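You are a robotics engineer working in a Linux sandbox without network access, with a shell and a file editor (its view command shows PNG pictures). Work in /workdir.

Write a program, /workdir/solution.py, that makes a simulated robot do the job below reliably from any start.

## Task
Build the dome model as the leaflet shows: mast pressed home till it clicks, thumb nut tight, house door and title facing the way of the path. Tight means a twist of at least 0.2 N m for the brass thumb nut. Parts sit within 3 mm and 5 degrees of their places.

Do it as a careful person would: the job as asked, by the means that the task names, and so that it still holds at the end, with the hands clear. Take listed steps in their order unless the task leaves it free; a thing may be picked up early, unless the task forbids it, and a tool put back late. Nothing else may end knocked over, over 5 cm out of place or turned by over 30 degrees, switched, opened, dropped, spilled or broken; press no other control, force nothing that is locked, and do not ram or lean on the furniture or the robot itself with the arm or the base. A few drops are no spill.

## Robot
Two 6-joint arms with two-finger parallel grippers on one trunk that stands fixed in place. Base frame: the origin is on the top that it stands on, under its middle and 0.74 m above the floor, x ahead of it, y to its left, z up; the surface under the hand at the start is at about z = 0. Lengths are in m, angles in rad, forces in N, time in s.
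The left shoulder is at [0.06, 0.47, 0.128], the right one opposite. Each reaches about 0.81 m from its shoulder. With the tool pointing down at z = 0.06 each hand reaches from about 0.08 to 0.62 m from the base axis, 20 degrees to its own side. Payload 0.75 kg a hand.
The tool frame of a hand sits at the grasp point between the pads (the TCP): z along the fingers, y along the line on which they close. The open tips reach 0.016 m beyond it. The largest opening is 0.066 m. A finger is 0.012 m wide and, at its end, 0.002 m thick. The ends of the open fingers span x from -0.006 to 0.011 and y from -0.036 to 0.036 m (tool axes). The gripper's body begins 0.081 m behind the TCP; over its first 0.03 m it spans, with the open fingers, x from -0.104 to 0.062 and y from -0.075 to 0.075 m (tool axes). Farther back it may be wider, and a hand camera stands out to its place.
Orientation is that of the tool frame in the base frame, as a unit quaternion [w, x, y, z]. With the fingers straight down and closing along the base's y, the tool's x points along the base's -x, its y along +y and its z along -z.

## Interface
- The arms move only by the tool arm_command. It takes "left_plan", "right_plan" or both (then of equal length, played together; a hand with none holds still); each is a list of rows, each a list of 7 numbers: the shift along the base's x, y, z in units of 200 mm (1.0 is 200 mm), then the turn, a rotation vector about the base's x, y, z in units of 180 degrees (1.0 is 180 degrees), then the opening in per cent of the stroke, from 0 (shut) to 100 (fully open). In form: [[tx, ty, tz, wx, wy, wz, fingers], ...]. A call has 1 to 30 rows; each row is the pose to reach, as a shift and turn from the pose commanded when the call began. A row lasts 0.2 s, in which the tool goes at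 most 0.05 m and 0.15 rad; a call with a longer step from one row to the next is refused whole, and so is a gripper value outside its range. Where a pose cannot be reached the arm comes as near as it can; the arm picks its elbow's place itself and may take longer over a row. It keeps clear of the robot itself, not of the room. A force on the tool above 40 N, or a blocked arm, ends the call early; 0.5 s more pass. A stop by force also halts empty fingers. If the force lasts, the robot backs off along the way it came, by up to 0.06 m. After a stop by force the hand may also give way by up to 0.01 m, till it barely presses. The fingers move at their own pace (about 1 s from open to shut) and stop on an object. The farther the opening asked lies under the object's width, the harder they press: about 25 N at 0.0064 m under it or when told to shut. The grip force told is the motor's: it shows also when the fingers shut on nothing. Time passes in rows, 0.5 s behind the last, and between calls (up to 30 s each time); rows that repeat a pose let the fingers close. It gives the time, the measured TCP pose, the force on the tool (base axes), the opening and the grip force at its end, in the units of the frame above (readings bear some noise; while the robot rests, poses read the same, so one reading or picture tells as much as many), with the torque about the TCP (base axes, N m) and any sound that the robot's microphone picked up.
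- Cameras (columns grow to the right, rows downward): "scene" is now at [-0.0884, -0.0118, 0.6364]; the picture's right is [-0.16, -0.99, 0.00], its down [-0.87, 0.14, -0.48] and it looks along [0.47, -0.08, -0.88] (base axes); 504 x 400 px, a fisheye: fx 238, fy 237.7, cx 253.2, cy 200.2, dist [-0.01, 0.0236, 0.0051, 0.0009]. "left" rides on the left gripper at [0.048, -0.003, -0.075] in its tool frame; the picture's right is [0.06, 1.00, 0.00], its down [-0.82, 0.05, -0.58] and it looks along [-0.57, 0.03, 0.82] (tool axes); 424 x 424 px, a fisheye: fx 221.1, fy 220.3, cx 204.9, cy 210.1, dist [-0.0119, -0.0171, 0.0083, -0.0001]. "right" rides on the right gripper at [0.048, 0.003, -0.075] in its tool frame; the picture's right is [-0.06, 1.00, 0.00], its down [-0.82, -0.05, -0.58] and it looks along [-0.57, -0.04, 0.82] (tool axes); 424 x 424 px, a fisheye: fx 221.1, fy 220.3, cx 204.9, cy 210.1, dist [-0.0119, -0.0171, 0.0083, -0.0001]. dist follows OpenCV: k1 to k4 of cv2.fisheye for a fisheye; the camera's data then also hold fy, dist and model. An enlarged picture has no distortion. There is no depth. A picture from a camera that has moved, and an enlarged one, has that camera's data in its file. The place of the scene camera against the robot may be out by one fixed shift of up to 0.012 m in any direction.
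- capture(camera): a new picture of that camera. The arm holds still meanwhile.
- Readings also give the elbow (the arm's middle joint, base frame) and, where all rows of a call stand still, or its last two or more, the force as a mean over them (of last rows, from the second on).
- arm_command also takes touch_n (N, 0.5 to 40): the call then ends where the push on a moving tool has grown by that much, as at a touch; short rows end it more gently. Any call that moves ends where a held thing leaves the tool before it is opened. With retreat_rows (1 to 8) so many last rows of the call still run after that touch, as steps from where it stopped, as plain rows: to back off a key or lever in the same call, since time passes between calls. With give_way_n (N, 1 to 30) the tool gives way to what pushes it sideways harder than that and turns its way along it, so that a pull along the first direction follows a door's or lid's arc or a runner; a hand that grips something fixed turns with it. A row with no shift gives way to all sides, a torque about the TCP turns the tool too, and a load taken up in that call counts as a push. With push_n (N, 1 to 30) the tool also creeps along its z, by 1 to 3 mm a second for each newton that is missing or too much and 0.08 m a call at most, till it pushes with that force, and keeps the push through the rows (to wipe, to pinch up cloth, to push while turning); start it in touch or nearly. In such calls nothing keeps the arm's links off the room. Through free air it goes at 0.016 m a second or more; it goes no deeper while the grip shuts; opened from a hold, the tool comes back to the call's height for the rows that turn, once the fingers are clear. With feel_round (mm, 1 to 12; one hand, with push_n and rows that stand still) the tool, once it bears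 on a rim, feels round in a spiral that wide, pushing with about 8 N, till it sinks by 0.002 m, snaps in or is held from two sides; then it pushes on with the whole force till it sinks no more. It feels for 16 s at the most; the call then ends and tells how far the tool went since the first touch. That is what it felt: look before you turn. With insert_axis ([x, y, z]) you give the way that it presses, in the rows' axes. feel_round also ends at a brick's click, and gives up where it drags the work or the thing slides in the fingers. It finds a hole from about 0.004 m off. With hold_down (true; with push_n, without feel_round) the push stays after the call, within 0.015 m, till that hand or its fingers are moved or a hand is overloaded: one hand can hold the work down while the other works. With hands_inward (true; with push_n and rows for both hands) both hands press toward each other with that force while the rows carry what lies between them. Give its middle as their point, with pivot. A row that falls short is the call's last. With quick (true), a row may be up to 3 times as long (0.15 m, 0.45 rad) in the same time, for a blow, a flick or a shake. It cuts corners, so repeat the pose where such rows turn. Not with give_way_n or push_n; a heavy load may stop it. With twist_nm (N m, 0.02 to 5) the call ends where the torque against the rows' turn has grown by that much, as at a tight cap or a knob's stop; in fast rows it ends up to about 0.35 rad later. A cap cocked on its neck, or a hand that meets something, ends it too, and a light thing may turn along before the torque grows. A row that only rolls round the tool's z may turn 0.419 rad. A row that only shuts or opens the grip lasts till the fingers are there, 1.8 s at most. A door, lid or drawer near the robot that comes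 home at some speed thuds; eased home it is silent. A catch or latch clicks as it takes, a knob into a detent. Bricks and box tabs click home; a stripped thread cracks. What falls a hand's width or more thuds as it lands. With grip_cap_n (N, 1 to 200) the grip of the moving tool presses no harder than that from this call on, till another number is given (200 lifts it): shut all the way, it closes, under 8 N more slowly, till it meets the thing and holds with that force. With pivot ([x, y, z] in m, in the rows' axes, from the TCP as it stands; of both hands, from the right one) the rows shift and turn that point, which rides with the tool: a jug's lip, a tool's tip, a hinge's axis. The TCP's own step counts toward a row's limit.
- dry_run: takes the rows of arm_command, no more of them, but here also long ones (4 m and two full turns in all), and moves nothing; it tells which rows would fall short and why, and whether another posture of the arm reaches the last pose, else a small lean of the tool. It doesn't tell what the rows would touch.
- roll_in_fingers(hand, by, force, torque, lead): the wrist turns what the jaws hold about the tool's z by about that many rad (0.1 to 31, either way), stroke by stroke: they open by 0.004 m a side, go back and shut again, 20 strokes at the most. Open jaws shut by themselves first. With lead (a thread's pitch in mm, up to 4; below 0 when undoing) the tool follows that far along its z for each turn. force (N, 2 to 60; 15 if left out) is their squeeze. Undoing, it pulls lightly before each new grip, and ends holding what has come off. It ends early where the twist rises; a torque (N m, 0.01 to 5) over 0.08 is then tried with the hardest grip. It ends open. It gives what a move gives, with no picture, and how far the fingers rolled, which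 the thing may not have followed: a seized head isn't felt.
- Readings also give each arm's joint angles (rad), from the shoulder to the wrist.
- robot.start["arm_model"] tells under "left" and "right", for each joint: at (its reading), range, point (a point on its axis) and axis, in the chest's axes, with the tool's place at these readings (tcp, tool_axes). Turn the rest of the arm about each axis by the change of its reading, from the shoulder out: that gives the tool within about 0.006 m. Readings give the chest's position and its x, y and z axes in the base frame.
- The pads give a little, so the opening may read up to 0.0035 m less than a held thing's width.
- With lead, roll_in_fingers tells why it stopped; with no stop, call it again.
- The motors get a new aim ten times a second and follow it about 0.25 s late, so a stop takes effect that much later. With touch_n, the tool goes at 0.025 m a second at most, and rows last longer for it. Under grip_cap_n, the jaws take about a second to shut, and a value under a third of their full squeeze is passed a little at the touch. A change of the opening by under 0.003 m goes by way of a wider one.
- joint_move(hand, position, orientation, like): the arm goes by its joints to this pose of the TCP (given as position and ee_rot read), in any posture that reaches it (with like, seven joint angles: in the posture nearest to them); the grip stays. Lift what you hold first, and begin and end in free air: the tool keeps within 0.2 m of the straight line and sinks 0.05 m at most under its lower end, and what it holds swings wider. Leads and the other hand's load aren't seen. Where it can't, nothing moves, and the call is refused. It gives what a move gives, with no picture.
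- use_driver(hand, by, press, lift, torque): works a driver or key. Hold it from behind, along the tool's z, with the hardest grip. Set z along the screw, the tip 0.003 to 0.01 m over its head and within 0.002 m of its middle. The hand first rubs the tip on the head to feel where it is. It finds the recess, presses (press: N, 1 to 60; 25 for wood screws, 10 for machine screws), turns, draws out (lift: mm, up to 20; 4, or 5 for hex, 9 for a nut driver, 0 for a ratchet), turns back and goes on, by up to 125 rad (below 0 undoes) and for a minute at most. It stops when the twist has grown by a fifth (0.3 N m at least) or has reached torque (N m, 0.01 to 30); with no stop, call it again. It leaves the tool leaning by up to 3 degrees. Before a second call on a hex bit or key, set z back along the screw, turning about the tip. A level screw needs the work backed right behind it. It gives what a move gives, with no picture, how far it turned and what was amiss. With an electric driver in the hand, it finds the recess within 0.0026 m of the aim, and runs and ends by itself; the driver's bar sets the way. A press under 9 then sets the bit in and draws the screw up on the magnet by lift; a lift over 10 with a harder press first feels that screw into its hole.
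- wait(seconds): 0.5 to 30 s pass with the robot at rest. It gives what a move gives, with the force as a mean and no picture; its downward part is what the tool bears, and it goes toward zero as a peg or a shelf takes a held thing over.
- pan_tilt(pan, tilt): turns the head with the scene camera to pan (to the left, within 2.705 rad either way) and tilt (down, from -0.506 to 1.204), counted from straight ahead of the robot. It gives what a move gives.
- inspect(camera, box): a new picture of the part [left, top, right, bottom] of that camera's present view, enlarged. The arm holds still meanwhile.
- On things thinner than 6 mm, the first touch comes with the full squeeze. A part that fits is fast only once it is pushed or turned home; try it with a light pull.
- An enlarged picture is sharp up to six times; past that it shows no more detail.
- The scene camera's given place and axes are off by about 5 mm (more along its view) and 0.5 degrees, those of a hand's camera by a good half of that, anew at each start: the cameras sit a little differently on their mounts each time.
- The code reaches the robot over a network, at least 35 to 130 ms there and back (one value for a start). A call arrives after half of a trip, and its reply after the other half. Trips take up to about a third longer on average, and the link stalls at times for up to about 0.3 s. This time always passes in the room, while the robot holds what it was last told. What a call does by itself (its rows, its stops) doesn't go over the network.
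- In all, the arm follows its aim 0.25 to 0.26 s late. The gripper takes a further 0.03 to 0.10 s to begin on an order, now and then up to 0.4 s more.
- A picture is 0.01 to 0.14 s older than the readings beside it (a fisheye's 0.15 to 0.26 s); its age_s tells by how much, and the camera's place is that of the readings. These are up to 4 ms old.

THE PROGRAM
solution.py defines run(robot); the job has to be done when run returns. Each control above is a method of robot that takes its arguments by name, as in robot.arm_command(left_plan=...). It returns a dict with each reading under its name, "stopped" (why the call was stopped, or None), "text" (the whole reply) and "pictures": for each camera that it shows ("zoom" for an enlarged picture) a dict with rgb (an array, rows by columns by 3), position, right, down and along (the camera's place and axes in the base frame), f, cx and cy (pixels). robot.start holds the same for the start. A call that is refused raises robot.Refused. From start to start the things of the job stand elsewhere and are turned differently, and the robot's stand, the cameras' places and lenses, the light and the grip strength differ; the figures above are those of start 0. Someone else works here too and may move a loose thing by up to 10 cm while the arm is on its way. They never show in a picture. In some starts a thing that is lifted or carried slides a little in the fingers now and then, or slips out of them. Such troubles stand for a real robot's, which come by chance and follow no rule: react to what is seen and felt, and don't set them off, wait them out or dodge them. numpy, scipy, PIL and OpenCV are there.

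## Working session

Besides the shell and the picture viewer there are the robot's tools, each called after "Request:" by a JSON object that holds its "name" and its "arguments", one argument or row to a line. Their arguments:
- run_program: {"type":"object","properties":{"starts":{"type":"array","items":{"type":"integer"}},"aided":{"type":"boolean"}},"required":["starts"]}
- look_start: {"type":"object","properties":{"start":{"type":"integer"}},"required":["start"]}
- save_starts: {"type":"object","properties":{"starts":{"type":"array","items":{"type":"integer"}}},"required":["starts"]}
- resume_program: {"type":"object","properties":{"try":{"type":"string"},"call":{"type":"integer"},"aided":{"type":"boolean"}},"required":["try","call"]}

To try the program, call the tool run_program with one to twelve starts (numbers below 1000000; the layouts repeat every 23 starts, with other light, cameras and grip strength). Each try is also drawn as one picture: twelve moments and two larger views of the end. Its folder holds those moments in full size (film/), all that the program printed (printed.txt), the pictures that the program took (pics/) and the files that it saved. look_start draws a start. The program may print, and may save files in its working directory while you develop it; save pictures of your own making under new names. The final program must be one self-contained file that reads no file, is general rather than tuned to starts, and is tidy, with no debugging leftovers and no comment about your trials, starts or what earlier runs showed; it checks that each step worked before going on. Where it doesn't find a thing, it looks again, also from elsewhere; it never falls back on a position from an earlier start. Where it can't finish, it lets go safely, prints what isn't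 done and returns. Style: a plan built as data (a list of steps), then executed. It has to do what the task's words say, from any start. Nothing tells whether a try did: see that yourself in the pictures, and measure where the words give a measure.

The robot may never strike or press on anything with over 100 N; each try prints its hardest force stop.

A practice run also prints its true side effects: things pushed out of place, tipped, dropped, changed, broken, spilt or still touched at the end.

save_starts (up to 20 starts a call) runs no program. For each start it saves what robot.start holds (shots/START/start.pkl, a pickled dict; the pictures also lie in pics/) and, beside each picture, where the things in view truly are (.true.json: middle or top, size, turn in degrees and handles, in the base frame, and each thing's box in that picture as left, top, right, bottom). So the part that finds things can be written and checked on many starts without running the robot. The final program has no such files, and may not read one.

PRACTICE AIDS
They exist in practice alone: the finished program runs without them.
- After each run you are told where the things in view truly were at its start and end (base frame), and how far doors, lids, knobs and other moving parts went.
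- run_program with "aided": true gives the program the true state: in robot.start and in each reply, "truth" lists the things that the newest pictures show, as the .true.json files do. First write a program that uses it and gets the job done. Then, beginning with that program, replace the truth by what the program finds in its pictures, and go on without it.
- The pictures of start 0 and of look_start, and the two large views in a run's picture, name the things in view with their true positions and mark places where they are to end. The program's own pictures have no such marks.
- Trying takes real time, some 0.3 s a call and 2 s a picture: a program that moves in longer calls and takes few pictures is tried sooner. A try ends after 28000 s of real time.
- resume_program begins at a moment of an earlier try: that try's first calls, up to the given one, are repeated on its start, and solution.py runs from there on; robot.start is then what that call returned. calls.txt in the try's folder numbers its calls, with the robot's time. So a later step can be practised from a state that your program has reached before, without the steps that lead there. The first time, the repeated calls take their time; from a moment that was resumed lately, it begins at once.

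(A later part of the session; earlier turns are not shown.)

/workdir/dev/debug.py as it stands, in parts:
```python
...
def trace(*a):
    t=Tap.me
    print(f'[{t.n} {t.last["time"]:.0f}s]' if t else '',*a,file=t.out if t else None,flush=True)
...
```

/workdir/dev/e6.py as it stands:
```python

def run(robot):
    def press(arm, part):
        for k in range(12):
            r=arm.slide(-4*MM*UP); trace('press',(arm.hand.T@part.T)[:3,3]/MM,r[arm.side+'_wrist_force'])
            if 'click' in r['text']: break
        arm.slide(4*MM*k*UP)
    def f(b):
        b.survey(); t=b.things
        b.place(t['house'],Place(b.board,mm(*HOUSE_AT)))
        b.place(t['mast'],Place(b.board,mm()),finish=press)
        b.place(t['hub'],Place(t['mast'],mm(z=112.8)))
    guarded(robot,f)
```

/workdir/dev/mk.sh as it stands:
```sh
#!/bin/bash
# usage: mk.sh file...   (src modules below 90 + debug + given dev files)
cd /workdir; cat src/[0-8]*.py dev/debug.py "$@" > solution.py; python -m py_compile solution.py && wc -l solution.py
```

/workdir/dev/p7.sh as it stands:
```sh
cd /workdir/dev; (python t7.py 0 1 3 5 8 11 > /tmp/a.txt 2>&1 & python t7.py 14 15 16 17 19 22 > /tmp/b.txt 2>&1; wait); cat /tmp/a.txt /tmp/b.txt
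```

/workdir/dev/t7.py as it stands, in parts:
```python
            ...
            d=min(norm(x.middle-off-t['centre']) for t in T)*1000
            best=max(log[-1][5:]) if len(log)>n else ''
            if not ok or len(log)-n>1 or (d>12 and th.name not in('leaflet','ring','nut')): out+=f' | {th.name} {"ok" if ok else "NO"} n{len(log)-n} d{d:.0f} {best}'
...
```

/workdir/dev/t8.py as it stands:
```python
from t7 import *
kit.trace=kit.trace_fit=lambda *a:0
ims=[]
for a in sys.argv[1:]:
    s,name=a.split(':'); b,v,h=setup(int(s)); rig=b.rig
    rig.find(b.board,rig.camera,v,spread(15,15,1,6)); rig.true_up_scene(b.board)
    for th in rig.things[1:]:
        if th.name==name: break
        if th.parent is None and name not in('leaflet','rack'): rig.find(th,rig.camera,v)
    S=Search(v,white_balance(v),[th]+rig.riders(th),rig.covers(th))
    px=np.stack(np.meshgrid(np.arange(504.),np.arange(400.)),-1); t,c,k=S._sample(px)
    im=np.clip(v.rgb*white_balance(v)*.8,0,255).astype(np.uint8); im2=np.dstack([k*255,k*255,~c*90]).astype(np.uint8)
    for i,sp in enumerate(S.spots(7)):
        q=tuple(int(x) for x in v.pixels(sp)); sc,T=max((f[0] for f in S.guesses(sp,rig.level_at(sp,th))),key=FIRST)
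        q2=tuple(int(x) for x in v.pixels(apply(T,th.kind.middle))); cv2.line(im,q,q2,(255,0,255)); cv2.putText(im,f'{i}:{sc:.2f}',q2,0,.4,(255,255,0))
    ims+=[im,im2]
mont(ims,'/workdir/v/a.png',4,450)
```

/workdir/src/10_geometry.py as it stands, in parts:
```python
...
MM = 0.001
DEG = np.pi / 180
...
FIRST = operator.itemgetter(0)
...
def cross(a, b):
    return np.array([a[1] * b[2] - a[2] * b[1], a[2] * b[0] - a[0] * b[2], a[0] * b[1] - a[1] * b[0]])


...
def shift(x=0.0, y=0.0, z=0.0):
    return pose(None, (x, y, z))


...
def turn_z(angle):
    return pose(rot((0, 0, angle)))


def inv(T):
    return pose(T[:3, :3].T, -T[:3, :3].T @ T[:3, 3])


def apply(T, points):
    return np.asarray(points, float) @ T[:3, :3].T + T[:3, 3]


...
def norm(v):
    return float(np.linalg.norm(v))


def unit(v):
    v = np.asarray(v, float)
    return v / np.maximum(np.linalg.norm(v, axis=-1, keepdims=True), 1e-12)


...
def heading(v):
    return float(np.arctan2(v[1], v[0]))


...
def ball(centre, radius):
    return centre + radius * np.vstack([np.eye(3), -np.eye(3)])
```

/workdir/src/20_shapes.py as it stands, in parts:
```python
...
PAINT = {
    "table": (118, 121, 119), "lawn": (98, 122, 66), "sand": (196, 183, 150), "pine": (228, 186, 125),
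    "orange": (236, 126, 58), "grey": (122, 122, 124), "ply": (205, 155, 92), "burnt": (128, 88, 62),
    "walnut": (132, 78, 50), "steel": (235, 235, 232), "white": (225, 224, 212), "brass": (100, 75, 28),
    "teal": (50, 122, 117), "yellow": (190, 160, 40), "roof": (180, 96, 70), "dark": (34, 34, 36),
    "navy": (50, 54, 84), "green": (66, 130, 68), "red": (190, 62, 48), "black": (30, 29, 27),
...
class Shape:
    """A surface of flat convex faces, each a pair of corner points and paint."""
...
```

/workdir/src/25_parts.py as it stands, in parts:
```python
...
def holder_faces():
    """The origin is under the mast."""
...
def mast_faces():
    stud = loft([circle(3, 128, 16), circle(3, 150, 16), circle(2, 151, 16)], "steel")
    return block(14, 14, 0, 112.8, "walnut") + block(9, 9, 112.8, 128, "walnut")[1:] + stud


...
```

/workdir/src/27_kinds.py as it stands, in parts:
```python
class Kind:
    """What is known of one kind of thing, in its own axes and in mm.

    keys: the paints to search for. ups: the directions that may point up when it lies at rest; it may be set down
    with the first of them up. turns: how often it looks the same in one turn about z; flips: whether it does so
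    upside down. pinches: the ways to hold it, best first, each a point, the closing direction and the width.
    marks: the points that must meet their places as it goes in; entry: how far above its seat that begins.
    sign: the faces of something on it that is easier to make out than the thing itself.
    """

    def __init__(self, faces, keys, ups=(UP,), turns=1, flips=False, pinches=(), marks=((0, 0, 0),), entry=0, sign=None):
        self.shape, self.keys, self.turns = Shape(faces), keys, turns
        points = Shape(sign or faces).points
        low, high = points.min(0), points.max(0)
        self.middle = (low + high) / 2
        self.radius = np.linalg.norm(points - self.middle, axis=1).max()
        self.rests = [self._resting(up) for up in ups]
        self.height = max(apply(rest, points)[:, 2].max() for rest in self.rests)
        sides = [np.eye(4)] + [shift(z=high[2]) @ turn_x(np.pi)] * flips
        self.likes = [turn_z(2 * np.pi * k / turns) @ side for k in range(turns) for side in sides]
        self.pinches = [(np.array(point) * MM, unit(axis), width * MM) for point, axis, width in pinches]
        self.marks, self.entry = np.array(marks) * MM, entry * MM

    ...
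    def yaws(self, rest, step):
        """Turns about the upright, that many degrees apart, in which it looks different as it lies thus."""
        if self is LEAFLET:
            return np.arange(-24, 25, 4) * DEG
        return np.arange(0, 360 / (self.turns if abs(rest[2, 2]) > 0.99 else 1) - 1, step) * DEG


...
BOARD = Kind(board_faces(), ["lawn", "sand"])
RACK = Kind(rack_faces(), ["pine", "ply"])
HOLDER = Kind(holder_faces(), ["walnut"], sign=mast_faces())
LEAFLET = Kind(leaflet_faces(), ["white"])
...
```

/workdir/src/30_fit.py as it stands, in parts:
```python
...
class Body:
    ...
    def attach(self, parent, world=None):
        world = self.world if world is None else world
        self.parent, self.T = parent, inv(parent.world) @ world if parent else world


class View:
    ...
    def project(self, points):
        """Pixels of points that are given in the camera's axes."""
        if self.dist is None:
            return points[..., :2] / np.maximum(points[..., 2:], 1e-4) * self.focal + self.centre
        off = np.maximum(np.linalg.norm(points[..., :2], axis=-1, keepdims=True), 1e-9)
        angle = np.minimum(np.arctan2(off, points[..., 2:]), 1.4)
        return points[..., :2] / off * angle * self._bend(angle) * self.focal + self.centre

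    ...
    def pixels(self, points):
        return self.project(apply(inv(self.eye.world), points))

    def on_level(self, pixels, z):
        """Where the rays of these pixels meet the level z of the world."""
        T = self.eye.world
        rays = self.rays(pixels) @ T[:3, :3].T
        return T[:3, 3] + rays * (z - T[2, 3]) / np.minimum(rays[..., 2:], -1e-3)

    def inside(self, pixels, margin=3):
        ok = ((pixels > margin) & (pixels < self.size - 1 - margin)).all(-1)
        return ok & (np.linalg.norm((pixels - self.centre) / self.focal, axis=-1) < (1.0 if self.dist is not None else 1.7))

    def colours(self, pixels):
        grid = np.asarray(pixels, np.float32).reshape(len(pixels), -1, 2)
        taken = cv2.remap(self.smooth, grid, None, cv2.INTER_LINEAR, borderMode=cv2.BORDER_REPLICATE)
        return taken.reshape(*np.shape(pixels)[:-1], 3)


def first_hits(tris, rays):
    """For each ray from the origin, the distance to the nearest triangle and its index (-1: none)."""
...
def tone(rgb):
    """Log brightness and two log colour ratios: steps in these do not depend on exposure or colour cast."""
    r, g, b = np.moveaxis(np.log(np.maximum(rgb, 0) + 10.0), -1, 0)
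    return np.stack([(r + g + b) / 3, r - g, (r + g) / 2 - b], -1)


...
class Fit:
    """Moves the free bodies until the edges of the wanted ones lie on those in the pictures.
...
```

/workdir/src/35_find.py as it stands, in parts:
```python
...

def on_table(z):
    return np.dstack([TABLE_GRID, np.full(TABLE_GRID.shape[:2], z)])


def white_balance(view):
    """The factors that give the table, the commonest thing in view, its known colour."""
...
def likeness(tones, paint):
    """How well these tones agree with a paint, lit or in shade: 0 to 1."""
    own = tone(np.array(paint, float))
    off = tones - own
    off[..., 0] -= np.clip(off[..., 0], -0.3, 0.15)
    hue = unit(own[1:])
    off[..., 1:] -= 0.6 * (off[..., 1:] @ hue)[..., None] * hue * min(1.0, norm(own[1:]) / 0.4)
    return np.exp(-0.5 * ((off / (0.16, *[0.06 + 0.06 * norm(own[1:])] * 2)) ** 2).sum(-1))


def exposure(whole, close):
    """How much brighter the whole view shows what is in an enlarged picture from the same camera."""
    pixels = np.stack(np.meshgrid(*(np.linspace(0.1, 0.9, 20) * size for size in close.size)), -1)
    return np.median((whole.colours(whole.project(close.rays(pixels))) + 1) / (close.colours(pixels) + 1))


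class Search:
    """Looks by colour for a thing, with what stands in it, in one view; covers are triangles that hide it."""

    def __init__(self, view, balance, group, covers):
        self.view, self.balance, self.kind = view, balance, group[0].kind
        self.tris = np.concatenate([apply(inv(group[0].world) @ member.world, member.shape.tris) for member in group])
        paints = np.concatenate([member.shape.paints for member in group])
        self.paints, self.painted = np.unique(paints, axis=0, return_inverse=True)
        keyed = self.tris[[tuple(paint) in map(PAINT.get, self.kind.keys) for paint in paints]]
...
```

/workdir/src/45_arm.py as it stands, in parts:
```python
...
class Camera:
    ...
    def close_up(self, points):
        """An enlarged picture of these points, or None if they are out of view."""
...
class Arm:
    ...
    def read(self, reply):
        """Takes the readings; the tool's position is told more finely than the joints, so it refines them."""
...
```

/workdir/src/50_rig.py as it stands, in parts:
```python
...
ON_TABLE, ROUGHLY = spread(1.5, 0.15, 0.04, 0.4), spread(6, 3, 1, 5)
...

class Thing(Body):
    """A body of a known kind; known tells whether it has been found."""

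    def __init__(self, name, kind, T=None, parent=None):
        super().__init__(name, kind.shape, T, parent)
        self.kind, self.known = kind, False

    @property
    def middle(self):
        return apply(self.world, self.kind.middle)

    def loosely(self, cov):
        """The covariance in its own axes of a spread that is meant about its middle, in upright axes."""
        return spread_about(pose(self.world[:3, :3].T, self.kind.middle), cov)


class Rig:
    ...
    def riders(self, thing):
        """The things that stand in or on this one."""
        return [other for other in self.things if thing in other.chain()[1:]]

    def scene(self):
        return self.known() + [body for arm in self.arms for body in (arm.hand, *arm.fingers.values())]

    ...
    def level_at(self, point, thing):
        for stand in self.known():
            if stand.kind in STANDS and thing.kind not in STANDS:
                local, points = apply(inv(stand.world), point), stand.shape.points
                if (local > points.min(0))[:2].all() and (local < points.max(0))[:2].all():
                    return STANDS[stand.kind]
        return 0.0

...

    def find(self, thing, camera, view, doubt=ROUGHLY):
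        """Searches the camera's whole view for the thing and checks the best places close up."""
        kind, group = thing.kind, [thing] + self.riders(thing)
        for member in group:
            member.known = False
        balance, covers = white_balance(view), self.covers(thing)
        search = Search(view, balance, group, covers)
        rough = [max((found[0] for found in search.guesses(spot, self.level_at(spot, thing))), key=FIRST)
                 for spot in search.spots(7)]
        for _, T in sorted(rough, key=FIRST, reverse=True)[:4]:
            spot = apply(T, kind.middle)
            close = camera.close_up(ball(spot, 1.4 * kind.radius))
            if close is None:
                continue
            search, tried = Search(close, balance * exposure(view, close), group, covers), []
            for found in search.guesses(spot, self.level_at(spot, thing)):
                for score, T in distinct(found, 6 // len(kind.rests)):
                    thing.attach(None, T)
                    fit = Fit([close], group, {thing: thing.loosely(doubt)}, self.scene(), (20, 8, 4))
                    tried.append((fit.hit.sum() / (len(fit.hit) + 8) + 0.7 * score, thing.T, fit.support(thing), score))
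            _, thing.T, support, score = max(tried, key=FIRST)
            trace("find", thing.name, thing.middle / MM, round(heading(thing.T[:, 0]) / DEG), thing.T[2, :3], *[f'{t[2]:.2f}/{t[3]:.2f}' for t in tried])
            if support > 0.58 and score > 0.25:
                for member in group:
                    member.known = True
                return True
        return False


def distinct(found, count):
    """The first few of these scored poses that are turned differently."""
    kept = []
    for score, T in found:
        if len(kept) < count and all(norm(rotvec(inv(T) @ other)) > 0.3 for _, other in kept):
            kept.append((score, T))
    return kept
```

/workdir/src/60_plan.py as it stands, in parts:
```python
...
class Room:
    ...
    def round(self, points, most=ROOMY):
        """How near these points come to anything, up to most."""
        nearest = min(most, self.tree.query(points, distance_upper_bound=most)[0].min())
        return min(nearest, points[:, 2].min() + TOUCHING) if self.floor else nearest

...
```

View /workdir/v/a.png

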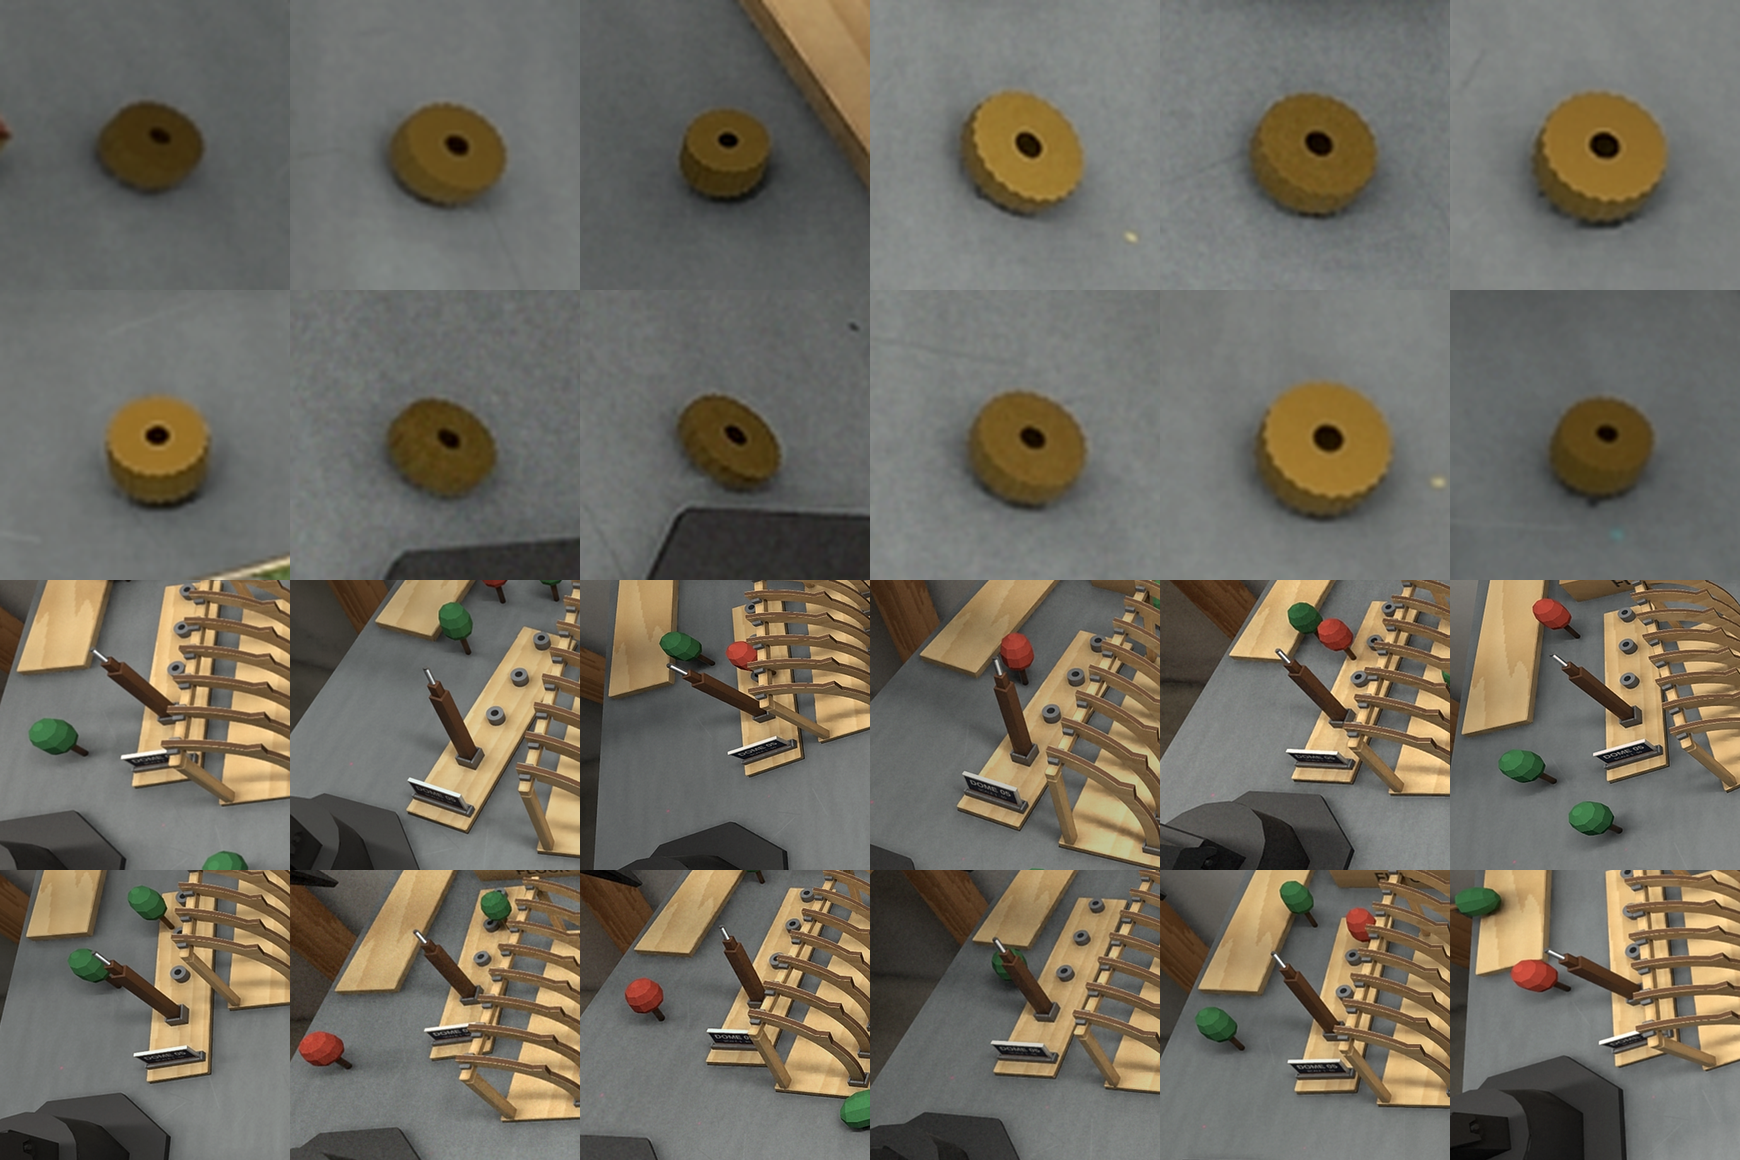

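```bash
cd /workdir; python - <<'E'
p='src/35_find.py'; s=open(p).read()
s=s.replace('''

def on_table(z):''','''
SHADES = {PAINT["brass"]: (-0.45, 0.5), PAINT["walnut"]: (-0.8, 0.0), PAINT["white"]: (-0.2, 0.15)}


def on_table(z):''').replace('''-1)

SHADES''','''-1)
SHADES''')
s=s.replace("np.clip(off[..., 0], -0.3, 0.15)","np.clip(off[..., 0], *SHADES.get(tuple(paint), (-0.3, 0.15)))")
s=s[:s.index('class Search:')]+'''def steps_in(tones):
    """The steps in tone along the rows and columns of a picture, weak ones made nearly as large as strong ones."""
    steps = np.dstack(np.gradient(tones, axis=(0, 1)))
    return (steps / (np.linalg.norm(steps, axis=2, keepdims=True) + 0.06)).astype(np.float32)


class Search:
    """Looks for a thing, with what stands in it, in one view; covers are triangles that hide it."""

    def __init__(self, view, balance, group, covers):
        self.view, self.balance, self.kind = view, balance, group[0].kind
        self.tris = np.concatenate([apply(inv(group[0].world) @ member.world, member.shape.tris) for member in group])
        self.paints = np.concatenate([member.shape.paints for member in group])
        covers = apply(inv(view.eye.world), covers)
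        self.covered = np.zeros(view.size[::-1], np.uint8)
        for corners in view.project(covers[(unit(covers)[..., 2] > 0.4).all(1)]):
            cv2.fillConvexPoly(self.covered, np.round(corners).astype(np.int32), 1)

    def _sample(self, pixels):
        """The tones at these pixels, and whether each is open to view."""
        column, row = np.moveaxis(np.clip(np.round(pixels), 0, self.view.size - 1).astype(int), -1, 0)
        return tone(self.view.colours(pixels) * self.balance), self.view.inside(pixels, 0) & (self.covered[row, column] == 0)

    def _points_in(self, key, count=50):
        tris, rng = self.tris[(self.paints == PAINT[key]).all(1)], np.random.default_rng(0)
        areas = np.linalg.norm(np.cross(tris[:, 1] - tris[:, 0], tris[:, 2] - tris[:, 0]), axis=1)
        return (rng.dirichlet((1, 1, 1), count)[:, None] @ rng.choice(tris, count, p=areas / areas.sum()))[:, 0]

    def spots(self, count):
        """Places where the thing's key colours show as its shape would put them, best first."""
        kind, size = self.kind, max(1, int(self.kind.radius / 0.06))
        pitch, points = 0.0025 * size, {key: self._points_in(key) for key in kind.keys}

        @functools.cache
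        def level(key, centimetres):
            tones, clear = self._sample(self.view.pixels(on_table(centimetres / 100 + 0.004)[::size, ::size]))
            return (likeness(tones, PAINT[key]) * clear).astype(np.float32)

        def share(key, T):
            cells = np.round(apply(T, points[key]) / (pitch, pitch, 0.01)).astype(int)
            return sum(np.roll(level(key, z), (-x, -y), (0, 1)) for x, y, z in cells) / len(cells)

        poses = [turn_z(yaw) @ rest for rest in kind.rests for yaw in kind.yaws(rest, 30 / size)]
        heat = functools.reduce(np.maximum, (sum(np.sqrt(share(key, T)) for key in kind.keys) ** 2 for T in poses))
        width = max(0.4 * kind.radius, 0.01) / pitch
        heat -= 0.8 * cv2.GaussianBlur(heat, (0, 0), 2 * width)
        peaks = (heat == cv2.dilate(heat, np.ones((2 * int(width) + 1,) * 2))) & (heat > 0.01)
        places = on_table(apply(kind.rests[0], kind.middle)[2])[::size, ::size]
        return places[peaks][np.argsort(-heat[peaks])[:count]]

    def guesses(self, spot, level, cells=64, slide=16):
        """For each way of resting on the level near the spot: poses with how well they match, best first."""
        view, kind = self.view, self.kind
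        to_eye, pixel = inv(view.eye.world), view.pixels(spot)
        pitch = 2.3 * kind.radius / norm(apply(to_eye, spot)) * view.focal[0] / cells
        steps = (np.arange(cells + 2 * slide) - (cells + 2 * slide - 1) / 2) * pitch
        grid = pixel + np.stack(np.meshgrid(steps, steps), -1)
        rays = view.rays(grid[slide:-slide, slide:-slide]).reshape(-1, 3)
        tones, clear = self._sample(grid)
        paints, painted = np.unique(self.paints, axis=0, return_inverse=True)
        likes = [np.where(clear, likeness(tones, paint), 0.25).astype(np.float32) for paint in paints]
        seen = steps_in(tones) * clear[..., None]
        for rest in kind.rests:
            height, found = level + apply(rest, kind.middle)[2], []
            for yaw in kind.yaws(rest, 6 if kind.radius > 0.1 else 12):
                T = shift(*view.on_level(pixel, height)[:2], level) @ turn_z(yaw) @ rest
                index = first_hits(apply(to_eye @ T, self.tris), rays)[1].reshape(cells, cells)
                drawn = steps_in(tone(np.vstack([self.paints, PAINT["table"]]))[index])
                score = sum(cv2.matchTemplate(seen[..., i], drawn[..., i], cv2.TM_CCORR) for i in range(6))
                score *= 0.7 / ((drawn ** 2).sum() + 1)
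                masks = [((painted.ravel()[index] == i) & (index >= 0)).astype(np.float32) for i in range(len(likes))]
                weights = np.array([mask.sum() for mask in masks]) ** 0.8 + 1e-6
                for like, mask, weight in zip(likes, masks, 0.5 * weights / weights.sum()):
                    score += float(weight) * cv2.matchTemplate(like, mask / max(mask.sum(), 1), cv2.TM_CCORR)
                _, best, _, place = cv2.minMaxLoc(score)
                T[:3, 3] += view.on_level(pixel + (np.array(place) - slide) * pitch, height) - view.on_level(pixel, height)
                found.append((best, T))
            yield sorted(found, key=FIRST, reverse=True)
'''
open(p,'w').write(s)
p='src/27_kinds.py'; s=open(p).read()
s=s.replace('''    sign: the faces of something on it that is easier to make out than the thing itself.
''','').replace(', entry=0, sign=None):',', entry=0):').replace('points = Shape(sign or faces).points','points = self.shape.points')
s=s.replace('Kind(holder_faces(), ["walnut"], sign=mast_faces())','Kind(holder_faces(), ["pine", "walnut"])').replace('["pine", "ply"]','["pine", "burnt"]')
open(p,'w').write(s)
p='dev/t8.py'; s=open(p).read()
s=s.replace("t,c,k=S._sample(px)","t,c=S._sample(px); k=likeness(t,PAINT[th.kind.keys[-1]])*c")
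open(p,'w').write(s)
E
bash dev/p7.sh
```

```text
0 yaw -0 [0.89, 0.9, 0.96] [0.92, 0.82, 0.89] 62s
1 yaw -0 [0.91, 0.91, 0.93] [0.88, 0.81, 0.87] 55s
3 yaw -0 | disc ok n1 d410 0.63/0.52 | green tree 2 ok n3 d5 0.73/0.25 [0.9, 0.85, 0.85] [0.89, 0.78, 0.88] 63s
5 yaw -0 [0.94, 0.92, 0.92] [0.9, 0.81, 0.89] 62s
8 yaw -1 | green tree 2 NO n4 d128 0.47/0.11 [0.9, 0.93, 0.92] [0.92, 0.83, 0.79] 65s
11 yaw -0 [0.91, 0.91, 0.93] [0.91, 0.85, 0.89] 64s
14 yaw -0 [0.92, 0.71, 0.91] [0.91, 0.7, 0.93] 59s
15 yaw 0 [0.9, 0.91, 0.91] [0.9, 0.78, 0.87] 54s
16 yaw 0 | green tree 2 ok n1 d226 0.80/0.73 [0.88, 0.9, 0.94] [0.91, 0.83, 0.89] 63s
17 yaw -1 | green tree 2 ok n2 d3 0.78/0.37 [0.9, 0.91, 0.91] [0.9, 0.83, 0.89] 62s
19 yaw -0 [0.82, 0.65, 0.91] [0.91, 0.68, 0.87] 62s
22 yaw 0 | green tree 2 ok n1 d16 0.66/0.64 [0.88, 0.9, 0.96] [0.91, 0.81, 0.88] 63s
```

```bash
cd /workdir; python - <<'E'
p='src/50_rig.py'; s=open(p).read()
old=s[s.index('    def find(self'):s.index('def distinct')]
new='''    def sightings(self, thing, camera, view, doubt):
        """Searches the camera's whole view for the thing, and tries the likeliest places close up, one by one."""
        kind, group = thing.kind, [thing] + self.riders(thing)
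        balance, covers = white_balance(view), self.covers(thing)

        def fitted(close, score, T):
            thing.attach(None, T)
            fit = Fit([close], group, {thing: thing.loosely(doubt)}, self.scene(), (20, 8, 4))
            support = fit.hit.sum() / (len(fit.hit) + 8)
            return Sighting(support + 0.7 * score, support, score, thing.T)

        search = Search(view, balance, group, covers)
        rough = [max((found[0] for found in search.guesses(spot, self.level_at(spot, thing))), key=FIRST)
                 for spot in search.spots(7)]
        for _, T in sorted(rough, key=FIRST, reverse=True)[:4]:
            spot = apply(T, kind.middle)
            close = camera.close_up(ball(spot, 1.4 * kind.radius))
            if close:
                search = Search(close, balance * exposure(view, close), group, covers)
                best = max((fitted(close, *guess) for found in search.guesses(spot, self.level_at(spot, thing))
                            for guess in distinct(found, 6 // len(kind.rests))), key=FIRST)
                beside = [best.T @ shift(y=side * 34 * MM) for side in (1, -1) if kind is RACK]
                yield max([best] + [fitted(close, best.score, T) for T in beside], key=FIRST)

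    def find(self, thing, camera, view, doubt=ROUGHLY):
        """Sets the thing, with what stands in it, where the camera shows it; tells whether it does."""
        group, best = [thing] + self.riders(thing), Sighting(0, 0, 0, thing.world)
        for member in group:
            member.known = False
        for seen in self.sightings(thing, camera, view, doubt):
            trace("find", thing.name, thing.middle / MM, round(heading(seen.T[:, 0]) / DEG), seen.T[2, :3], f'{seen.support:.2f}/{seen.score:.2f}')
            if seen.support > 0.55 and seen.score > 0.2:
                best = max(best, seen, key=FIRST)
            if best.merit > 1.1:
                break
        thing.attach(None, best.T)
        for member in group:
            member.known = best.merit > 0
        return thing.known


'''
s=s.replace(old,new).replace('''

class Thing(Body):''','''Sighting = collections.namedtuple("Sighting", "merit support score T")


class Thing(Body):''').replace('9 * MM}Sighting','9 * MM}\nSighting')
open(p,'w').write(s)
p='dev/t7.py'; s=open(p).read()
s=s.replace("best=max(log[-1][5:]) if len(log)>n else ''","best=' '.join(l[5] for l in log[n:])")
open(p,'w').write(s)
E
sed -n 1,14p src/50_rig.py; dev/mk.sh dev/e6.py; (bash dev/p7.sh > /tmp/p7.txt 2>&1 &)
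```

```text
# ---------------------------------------------------------------- what is where

ON_TABLE, ROUGHLY = spread(1.5, 0.15, 0.04, 0.4), spread(6, 3, 1, 5)
LOOSE, SEATED = spread(2.5, 1.5, 1.5, 4), spread(0.7, 1.5, 1.5, 2.5)
IN_FINGERS = np.diag([2.5 * MM, 0.7 * MM, 2.5 * MM, 2.5 * DEG, 4 * DEG, 2 * DEG]) ** 2
STANDS = {BOARD: 18 * MM, RACK: 9 * MM, HOLDER: 9 * MM}
Sighting = collections.namedtuple("Sighting", "merit support score T")


class Thing(Body):
    """A body of a known kind; known tells whether it has been found."""

1606 solution.py
```

Request:
{"name": "run_program", "arguments": {
  "starts": [0],
  "aided": true
}}

```text
start 0: the program ran to its end; ended at 209 s after 179 calls; force stops 1, the hardest at 44 N; side effects: site hub is still touched; picture: runs/017_start0/film.png
truly, at the start (base frame, m): site board middle [0.285, -0.021, 0.018], turned -173.0 degrees; plywood rib middle [0.159, 0.22, 0.074], turned -92.0 degrees; plywood rib middle [0.193, 0.219, 0.074], turned -92.0 degrees; plywood rib middle [0.227, 0.218, 0.074], turned -92.0 degrees; plywood rib middle [0.261, 0.217, 0.074], turned -92.0 degrees; plywood rib middle [0.295, 0.216, 0.074], turned -92.0 degrees; plywood rib middle [0.329, 0.214, 0.074], turned -92.0 degrees; plywood rib middle [0.363, 0.213, 0.074], turned -92.0 degrees; plywood rib middle [0.397, 0.212, 0.074], turned -92.0 degrees; green model tree middle [0.232, 0.434, 0.038], turned 17.0 degrees; green model tree middle [0.061, 0.242, 0.038], turned 51.0 degrees; red model tree middle [0.486, 0.427, 0.038], turned 133.0 degrees; title plate middle [0.2, 0.335, 0.026], turned -90.0 degrees; model house middle [0.263, -0.48, 0.023], turned -171.0 degrees; crown hub middle [0.112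, -0.226, 0.009], turned 94.0 degrees; clamp disc middle [0.215, -0.22, 0.004], turned -76.0 degrees
truly, at the end (base frame, m): site board middle [0.281, -0.016, 0.018], turned -173.0 degrees; plywood rib middle [0.159, 0.22, 0.074], turned -92.0 degrees; plywood rib middle [0.193, 0.219, 0.074], turned -92.0 degrees; plywood rib middle [0.227, 0.218, 0.074], turned -92.0 degrees; plywood rib middle [0.261, 0.217, 0.074], turned -92.0 degrees; plywood rib middle [0.295, 0.216, 0.074], turned -92.0 degrees; plywood rib middle [0.329, 0.214, 0.074], turned -92.0 degrees; plywood rib middle [0.363, 0.213, 0.074], turned -92.0 degrees; plywood rib middle [0.397, 0.212, 0.074], turned -92.0 degrees; green model tree middle [0.232, 0.434, 0.038], turned 17.0 degrees; green model tree middle [0.061, 0.242, 0.038], turned 51.0 degrees; red model tree middle [0.486, 0.427, 0.038], turned 133.0 degrees; title plate middle [0.196, 0.339, 0.026], turned -91.0 degrees; model house middle [0.274, 0.033, 0.043], turned -173.0 degrees; crown hub middle [0.283, -0.017, 0.158], turned 97.0 degrees; clamp disc middle [0.215, -0.22, 0.004], turned -76.0 degrees
<run_path>.Trouble: the right arm was stopped: stopped in row 2 (right hand): the force on the tool passed its limit at 44 N (the readings are from after the stop); the commanded pose is now the measured one
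```

```bash
cd /workdir; cut -c1-260 runs/017_start0/trace.txt; cat /tmp/p7.txt
```

```text
[4 9s] find board [285.5 -23.7 -26.5] -173 [ 0.  0.  1.] 0.92/0.71
[8 9s]   fit [5, 6, 7, 8]  board:0.92 | board[-0.4 0.4 -1. -0.2 0.1 0.1]
[9 9s] find leaflet [620.7 -38.9 127.9] 0 [ 0.  0.  1.] 0.91/0.81
[10 9s] find rack [ 236.   216.4   63.3] -92 [-0.  0.  1.] 0.96/0.62
[11 9s] find holder [ 231.8  261.4   10.4] -90 [-0. -0.  1.] 0.92/0.60
[12 9s] find ring [ 361.1 -296.     3. ] 12 [ 0.  0.  1.] 0.95/0.81
[13 9s] find house [ 252.4 -482.7   17.2] -171 [-0.  0.  1.] 0.94/0.82
[14 9s] find hub [ 101.5 -223.9    8.5] 4 [-0. -0.  1.] 0.88/0.79
[15 9s] find disc [ 204.4 -217.8    3.6] 24 [ 0.  0.  1.] 0.90/0.77
[16 9s] find nut [ 235.7 -561.9    4.9] 12 [-0. -0.  1.] 0.67/0.74
[17 9s] find red tree [ 507.5  450.2   39.1] 39 [ 0.  0.  1.] 0.71/0.71
[18 9s] find green tree 1 [  57.9  253.8   41. ] 1 [ 0.  0.  1.] 0.86/0.80
[19 9s] find green tree 2 [ 240.6  458.7   38.7] 44 [ 0.  0.  1.] 0.79/0.77
[20 9s]   fit [20]  board:0.91 rack:0.91 holder:0.95 | left hand[-0.4 -9.3 1.5 -0.4 -1.  3.3]
[21 9s]   fit [21]  board:0.92 rack:0.81 holder:0.88 | right hand[-7.4 6.1 -8.8 1.2 -4.1 -3.6]
[21 9s] plan house 0.07 [(0, 'r', 76, 0), (1, 'r', 76, 0)]
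[25 69s]   fit [23, 24, 25]  house:0.95 | left hand[-0.4 0.  0.1 -0.  0.3 -0. ] right hand[-4.9 3.7 3.8 -0.6 -0.3 -0.1] house[-0.5 0.3 -0.3 0.1 0. -0.3]
[29 71s]   fit [27, 28, 29]  house:0.95 | left hand[ 0.  0. -0. -0.1 0. -0. ] right hand[-0.4 0.2 0.9 0.1 0.1 -0.1] house[ 0.2 -0.  0.  0. -0.2 -0.2]
[30 72s]    settle [-0.6 -0.4 -0.8] 0.28
[31 74s] shut house 42.99999999999999 [ 0.4  0.4  0.1 -0.  -0.1 -0. ]
[32 75s] plan house 0.0 [(0, 'r', 152, 0), (1, 'r', 152, 0)]
[36 81s]   fit [34, 35, 36]  house:0.95 board:0.85 rack:0.88 holder:0.83 | left hand[ 0.5 1. -0.8 0.2 0. -0.1] right hand[-1.9 -0.4 -0.6 0.6 -0.4 -0.2] house[ 0.1 0.6 0.8 0.2 -0.3 -0.2] board[ 0.2 0.1 0.1 -0.  0. -0.1]
[40 82s]   fit [38, 39, 40]  house:0.93 board:0.86 rack:0.88 holder:0.83 | left hand[ 0.1 0.2 -0.2 -0.  0.  0. ] right hand[-0.3 -0.4 0.2 0.1 -0. -0. ] house[-0.  0.  0. -0. -0. -0.1] board[-0.3 -0.1 0.1 -0.  0. -0. ]
[40 82s]    settle [-1.6 -2.7 -7.1 -1.6 -2.8 -6.7 -1.5 -2.8 -6.5 -1.5 -2.7 -6.8] 0.58
[41 84s]    settle [-0.2  0.3  4.4 -0.2  0.3  4.5 -0.2  0.3  4.5 -0.2  0.3  4.4] 0.22
[42 85s]    settle [ 0.8  2.1  4.5  0.8  2.   4.5  0.9  2.   4.2  0.9  2.1  4.2] 0.46
[43 86s]    settle [ 0.1  0.7 -1.9  0.1  0.6 -1.9  0.2  0.6 -2.1  0.2  0.7 -2.1] 0.36
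[44 86s]    settle [-0.   0.4 -2.4 -0.   0.4 -2.4  0.1  0.4 -2.6  0.1  0.5 -2.6] 0.33
[45 87s]    settle [-0.4 -0.5 -2.9 -0.4 -0.6 -2.8 -0.3 -0.6 -2.9 -0.3 -0.5 -3. ] 0.23
[46 88s]    settle [-1.3 -3.1 -2.5 -1.3 -3.1 -2.1 -1.2 -3.1 -1.9 -1.3 -3.1 -2.2] 0.66
[47 89s]    settle [ 0.2  0.7  7.8  0.2  0.6  8.   0.3  0.6  7.9  0.3  0.7  7.8] 0.21
[48 90s]    settle [ 1.2  2.4  4.1  1.2  2.4  4.   1.3  2.4  3.6  1.3  2.4  3.7] 0.69
[49 90s]    settle [ 0.3  0.2 -5.   0.3  0.1 -5.   0.3  0.1 -5.2  0.3  0.2 -5.2] 0.37
[50 91s]    settle [-0.7 -1.7 -5.4 -0.7 -1.8 -5.2 -0.7 -1.8 -5.2 -0.7 -1.7 -5.4] 0.27
[51 92s]    settle [-0.3 -1.2  1.1 -0.3 -1.3  1.3 -0.2 -1.3  1.4 -0.2 -1.2  1.1] 0.32
[52 93s]    settle [-0.  -0.8  2.  -0.  -0.9  2.2 -0.  -0.9  2.2 -0.  -0.8  2. ] 0.27
[53 94s]    lower [ 0.2  0.5 -3.3  0.2  0.4 -3.1  0.3  0.4 -3.2  0.3  0.5 -3.3] 0.0 [2.4, 6.3, 1.2]
[54 94s]    lower [ 0.4  0.1 -2.2  0.4  0.  -2.   0.5  0.  -2.   0.5  0.1 -2.2] 1.9 [1.3, 5.6, -0.4]
[55 95s]    lower [ 0.4  0.6 -0.6  0.4  0.5 -0.4  0.5  0.5 -0.4  0.5  0.6 -0.6] 3.3 [1.3, 4.4, 3.7]
[56 96s]    lower [ 0.3  0.3 -0.5  0.3  0.2 -0.3  0.4  0.2 -0.3  0.4  0.3 -0.5] 6.2 [3.2, 6.5, 6.2]
[56 96s] lowered house 0.4
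[62 100s]   fit [60, 61, 62]  house:0.93 board:0.87 rack:0.83 holder:0.93 | left hand[ 0.2 -0. -0.2 0. -0. -0. ] right hand[ 0.  0.1 0.2 0.  0.1 0.1] house[ 0.1 0.2 -0.5 0.3 -0.2 -0. ] board[-0.1 -0. -0. -0. -0.  0. ]
[62 100s] check house [] [ 0.3  0.2 -0.   0.1  0.1 -0.1]
[62 100s] plan mast 0.08 [(0, 'l', 3, 10), (1, 'l', 3, 10)]
[67 111s]   fit [65, 66, 67]  mast:0.75 rack:0.89 holder:0.90 | left hand[-1. -1.3 0.3 0.4 -0.3 -0.4] right hand[ 0.8 -0.4 1. -0.1 -0.2 -0.2] mast[-0.1 -0.2 -0.3 -0. -0.2 1.2]
[71 113s]   fit [69, 70, 71]  mast:0.77 rack:0.88 holder:0.90 | left hand[-0.1 -0.3 -0.3 0.1 0.1 -0.1] right hand[ 0.8 -0.4 0.1 -0. -0.  0.1] mast[-0.1 0.1 -0.9 0.1 0.  0.4]
[72 115s]    settle [ 0.2 -0.3 -1.6] 0.41
[73 116s] shut mast 13.0 [-0.2  1.5 -0.1  0.   0.2  0.3]
[74 118s] plan mast 0.03 [(0, 'l', 176, 10), (1, 'l', 176, 10)]
[78 123s]   fit [76, 77, 78]  mast:0.82 board:0.90 rack:0.83 | left hand[-0.1 1.1 -0.6 0.1 -0.2 0. ] right hand[-0.2 0.7 -0.3 -0.1 -0.  0.1] mast[ 1.2 0.7 1.2 -0.1 -0.7 -0.7] board[ 0.3 0.2 -0.  0.  0.  0.1]
[82 125s]   fit [80, 81, 82]  mast:0.84 board:0.90 rack:0.81 | left hand[-0.3 0.2 0.  0.1 0.1 -0. ] right hand[ 0.2 0.4 -0.3 0. -0.  0. ] mast[ 0. -0. -0.9 0.2 -0.  0.3] board[-0.1 -0.1 -0.  0.  0.  0. ]
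[82 125s]    settle [-0.5  2.6 -3.8] 0.4
[83 126s]    settle [ 0.7 -0.2  5.6] 0.6
[84 127s]    settle [ 1.9 -2.4  4.8] 1.1
[85 128s]    settle [ 0.2 -2.4  3.3] 0.91
[86 129s]    settle [-3.1  3.9 -3.9] 1.1
[87 130s]    settle [-1.  -0.4 -3.5] 0.24
[88 130s]    settle [ 0.2  0.2 -1.2] 0.26
[89 131s]    lower [  0.2   0.4 -18.3] 0.1 [3.3, -7.7, 1.2]
[90 132s]    lower [ -0.1   0.6 -15.9] 0.7 [2.8, -6.6, 0.5]
[91 133s]    lower [  0.5   0.  -12.2] 0.0 [3.5, -6.5, 0.9]
[92 134s]    lower [ 0.5 -0.4 -9.5] 0.3 [2.7, -5.9, 0.8]
[93 134s]    lower [ 0.4 -0.3 -6.8] 0.6 [3.0, -7.0, 1.3]
[94 135s]    lower [ 0.6 -0.4 -4.1] 0.9 [3.5, -5.5, 1.4]
[95 136s]    lower [ 0.3 -0.5 -1.4] 1.2 [4.2, -6.4, 1.2]
[96 137s]    >> arm_command heard: snap
[96 137s]    lower [-0.1  0.4  0. ] 2.8 [3.7, -7.2, 3.0]
[97 137s]    lower [-0.3  0.7  0. ] 5.8 [3.1, -5.7, 6.3]
[97 137s] lowered mast -0.0
[98 138s] press [276.8 -21.2  18.1] [1.8, -4.0, 9.1]
[99 139s] press [277.1 -21.8  18. ] [1.5, -2.5, 10.0]
[100 140s] press [277.4 -22.2  18. ] [0.7, 0.0, 13.0]
[101 140s] press [277.7 -22.8  18. ] [0.7, 1.9, 15.0]
[102 141s] press [277.9 -23.3  18. ] [-0.3, 3.2, 17.4]
[103 142s] press [278.  -23.7  17.7] [-1.3, 5.8, 20.0]
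[104 143s] press [278.2 -24.3  17.3] [-2.1, 7.0, 22.9]
[105 144s] press [278.6 -25.7  15.9] [-2.8, 6.5, 22.5]
[106 144s] press [278.8 -27.7  13.5] [-1.5, 6.6, 23.6]
[107 145s] press [279.1 -29.4  10.5] [-2.1, 6.4, 24.1]
[108 146s] press [279.4 -30.4   9.2] [-2.6, 4.8, 23.9]
[109 147s] press [279.7 -31.7   6.9] [-1.1, 4.8, 24.4]
[116 153s]   fit [114, 115, 116]  mast:0.56 board:0.89 rack:0.81 | left hand[-0.1 0.  0.1 -0.  0. -0. ] right hand[-0.1 0.2 0.2 0.1 0.1 0. ] mast[-2.  1. -1.5 -2.1 -0.3 2.2] board[ 2.9 -9.2 -0. -0. -0.  0.2]
[116 153s] check mast [] [  1.4  -4.2 -13.7  -2.5  -0.5   2.4]
[116 153s] plan hub 0.29 [(0, 'r', 76, 0), (1, 'r', 76, 3)]
[121 162s]   fit [119, 120, 121]  hub:0.82 board:0.95 | left hand[ 0.7 -0.5 0.2 0.2 0.3 0.1] right hand[-1.2 -0.6 -0.3 0.2 -0. -0.2] hub[ 0.6 -0.4 -1.6 0.3 -0.1 0. ] board[-0.2 0.1 0. -0. -0. -0.1]
[125 164s]   fit [123, 124, 125]  hub:0.83 board:0.93 | left hand[ 0.2 0.2 -0. -0.1 -0.  0. ] right hand[-0.1 0.1 0.3 0.1 -0.1 -0.1] hub[ 0.  0.1 -0. -0. -0.1 -0. ] board[-0. 0. 0. -0. -0. -0.]
[126 166s]    settle [ 1.4 -0.5 -0.2] 0.23
[127 167s]    settle [ 0.4  0.5  0.8] 0.25
[128 168s] shut hub 55.0 [ 0.2 -0.5 -0.9 -0.1  0.2  0. ]
[129 170s] plan hub 0.01 [(0, 'r', 152, 0), (1, 'r', 152, 2)]
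[133 174s]   fit [131, 132, 133]  hub:0.80 mast:0.62 board:0.92 rack:0.85 | left hand[-0.1 -0.1 0.2 0.1 -0. -0.1] right hand[-0.1 0.5 -0.  0.1 -0.1 0.1] hub[-0.1 -0.2 0.2 -0.3 -0.2 -0.1] mast[-1.4 1.2 -0.3 0.4 0.8 -2.5] board[ 0.4 -0.2 0.  0.  0.  0.1]
[137 176s]   fit [135, 136, 137]  hub:0.79 mast:0.78 board:0.91 rack:0.89 | left hand[-0.1 -0.1 0. -0. -0. -0. ] right hand[-0.2 -0.1 0.2 0.1 -0.  0. ] hub[-0.  0.1 -0.1 0.1 0.1 0.1] mast[-0.3 1.  1.7 0.5 0.1 -0.1] board[ 0.  0.1 0.  0.  0.  0. ]
[137 176s]    settle [-0.3 -1.4 -4.9] 1.56
[138 177s]    settle [ 0.7 -1.4  0.7] 0.49
[139 178s]    settle [ 0.8 -1.4  0.8] 0.37
[140 179s]    settle [ 0.8 -1.4  0.9] 0.37
[141 180s]    settle [ 0.9 -1.3  2.4] 0.36
[142 180s]    settle [ 0.9 -1.2  2.8] 0.45
[143 181s]    settle [ 1.  -1.2  2.8] 0.61
[144 182s]    settle [ 1.3  0.3  2.3] 0.77
[145 183s]    settle [ 1.5  1.4  1.7] 0.99
[146 184s]    settle [ 1.2  1.3 -4.6] 1.06
[147 184s]    settle [ 0.8  1.2 -4.5] 1.04
[148 185s]    settle [ 0.4  0.8 -2.1] 1.14
[149 186s]    lower [  0.2   1.2 -20. ] 1.9 [-2.9, 0.2, 4.7]
[150 187s]    lower [  0.2   1.  -18.7] 3.6 [-5.2, -2.4, 5.2]
[151 188s]    lower [  0.2   1.  -16. ] 3.9 [-4.3, -2.5, 5.5]
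[152 188s]    lower [  0.2   0.8 -13.1] 4.0 [-4.3, -1.7, 4.8]
[153 189s]    lower [  0.1   0.7 -11.9] 5.8 [-3.5, 0.4, 12.4]
[153 189s] lowered hub 11.9
[158 192s]   fit [156, 157, 158]  hub:0.77 mast:0.78 board:0.91 rack:0.90 | left hand[-0. -0.1 0.1 0.  0.1 0. ] right hand[ 0.2 -0.1 0.1 0.  0.  0. ] hub[ 0.1 -0.1 0.1 -0.3 0. -0.1] mast[ 0.2 1.1 1.2 0.8 -0.2 0.1] board[ 0.9 2.5 0.  0. -0.  0.1]
[158 192s]    settle [-0.2 -1.8 -1.8] 0.48
[159 193s]    settle [-0.1 -1.8  1.6] 0.38
[160 194s]    settle [-0.1 -1.8  1.6] 0.41
[161 195s]    settle [-0.1 -1.4  1.7] 0.47
[162 196s]    settle [-0.1 -0.8  1.6] 0.44
[163 196s]    settle [-0.1 -0.7  1.5] 0.46
[164 197s]    settle [-0.1 -0.6  1.4] 0.46
[165 198s]    lower [ -0.4   0.1 -17.8] 3.2 [3.1, 14.5, -0.3]
[166 199s]    lower [ -0.4   0.3 -17.9] 6.3 [2.4, 15.6, 0.7]
[166 199s] lowered hub 17.9
[171 201s]   fit [169, 170, 171]  hub:0.79 mast:0.71 board:0.92 rack:0.86 | left hand[-0. -0.1 -0.  0. -0.  0. ] right hand[ 0. -0.2 0.  0. -0.  0. ] hub[ 0. -0.1 0.1 -0.1 -0.  0. ] mast[ 0.2 0.5 0.7 0.2 -0.  0.2] board[ 0.1 1.3 0.  0.  0. -0. ]
[171 201s]    settle [ -2.1   0.8 -15.7] 1.03
[172 203s]    settle [-2.7  0.5 -7.8] 0.88
[173 204s]    settle [-2.6  0.5 -7.7] 1.17
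[174 205s]    settle [-2.6  0.6 -7.8] 1.07
[175 206s]    settle [-2.5  0.5 -7.8] 0.92
[176 206s]    settle [-2.5  0.2 -7.8] 0.98
[177 207s]    settle [-2.5  0.1 -7.8] 0.98
[178 208s]    settle [-2.3  0.2 -7.8] 0.92
[179 209s]    >> arm_command stops so far: 1, the hardest at 44 N | stopped in row 2 (right hand): the force on the tool passed its limit at 44 N (the readings are from after the stop); the commanded pose is now the measured one
Traceback (most recent call last):
  File "solution.py", line 1591, in guarded
    try: f(b)
         ~^^^
  File "solution.py", line 1605, in f
    b.place(t['hub'],Place(t['mast'],mm(z=112.8)))
    ~~~~~~~^^^^^^^^^^^^^^^^^^^^^^^^^^^^^^^^^^^^^^^
  File "solution.py", line 1553, in place
    arm, place = self.rig.holder_of(part), self.put(part, route)
                                           ~~~~~~~~^^^^^^^^^^^^^
  File "solution.py", line 1536, in put
    arm.settle(goal(entry + 4 * MM), marks, 0.7 * MM if place.base else 3 * MM, axis)
    ~~~~~~~~~~^^^^^^^^^^^^^^^^^^^^^^^^^^^^^^^^^^^^^^^^^^^^^^^^^^^^^^^^^^^^^^^^^^^^^^^
  File "solution.py", line 994, in settle
    self.slide(misses.mean(0) - along * axial.mean() * (abs(axial.mean()) < 1.5 * within))
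    ~~~~~~~~~~^^^^^^^^^^^^^^^^^^^^^^^^^^^^^^^^^^^^^^^^^^^^^^^^^^^^^^^^^^^^^^^^^^^^^^^^^^^^
  File "solution.py", line 975, in slide
    return self.send([np.r_[asked[:3] * min(1, (i + 1) / count), 0, 0, 0] for i in range(count + rest)], **options)
           ~~~~~~~~~^^^^^^^^^^^^^^^^^^^^^^^^^^^^^^^^^^^^^^^^^^^^^^^^^^^^^^^^^^^^^^^^^^^^^^^^^^^^^^^^^^^^^^^^^^^^^^^
  File "solution.py", line 941, in send
    raise Trouble(f"the {self.side} arm was stopped: {reply['stopped']}")
<run_path>.Trouble: the right arm was stopped: stopped in row 2 (right hand): the force on the tool passed its limit at 44 N (the readings are from after the stop); the commanded pose is now the measured one
[179 209s] real 247 cpu 63
```

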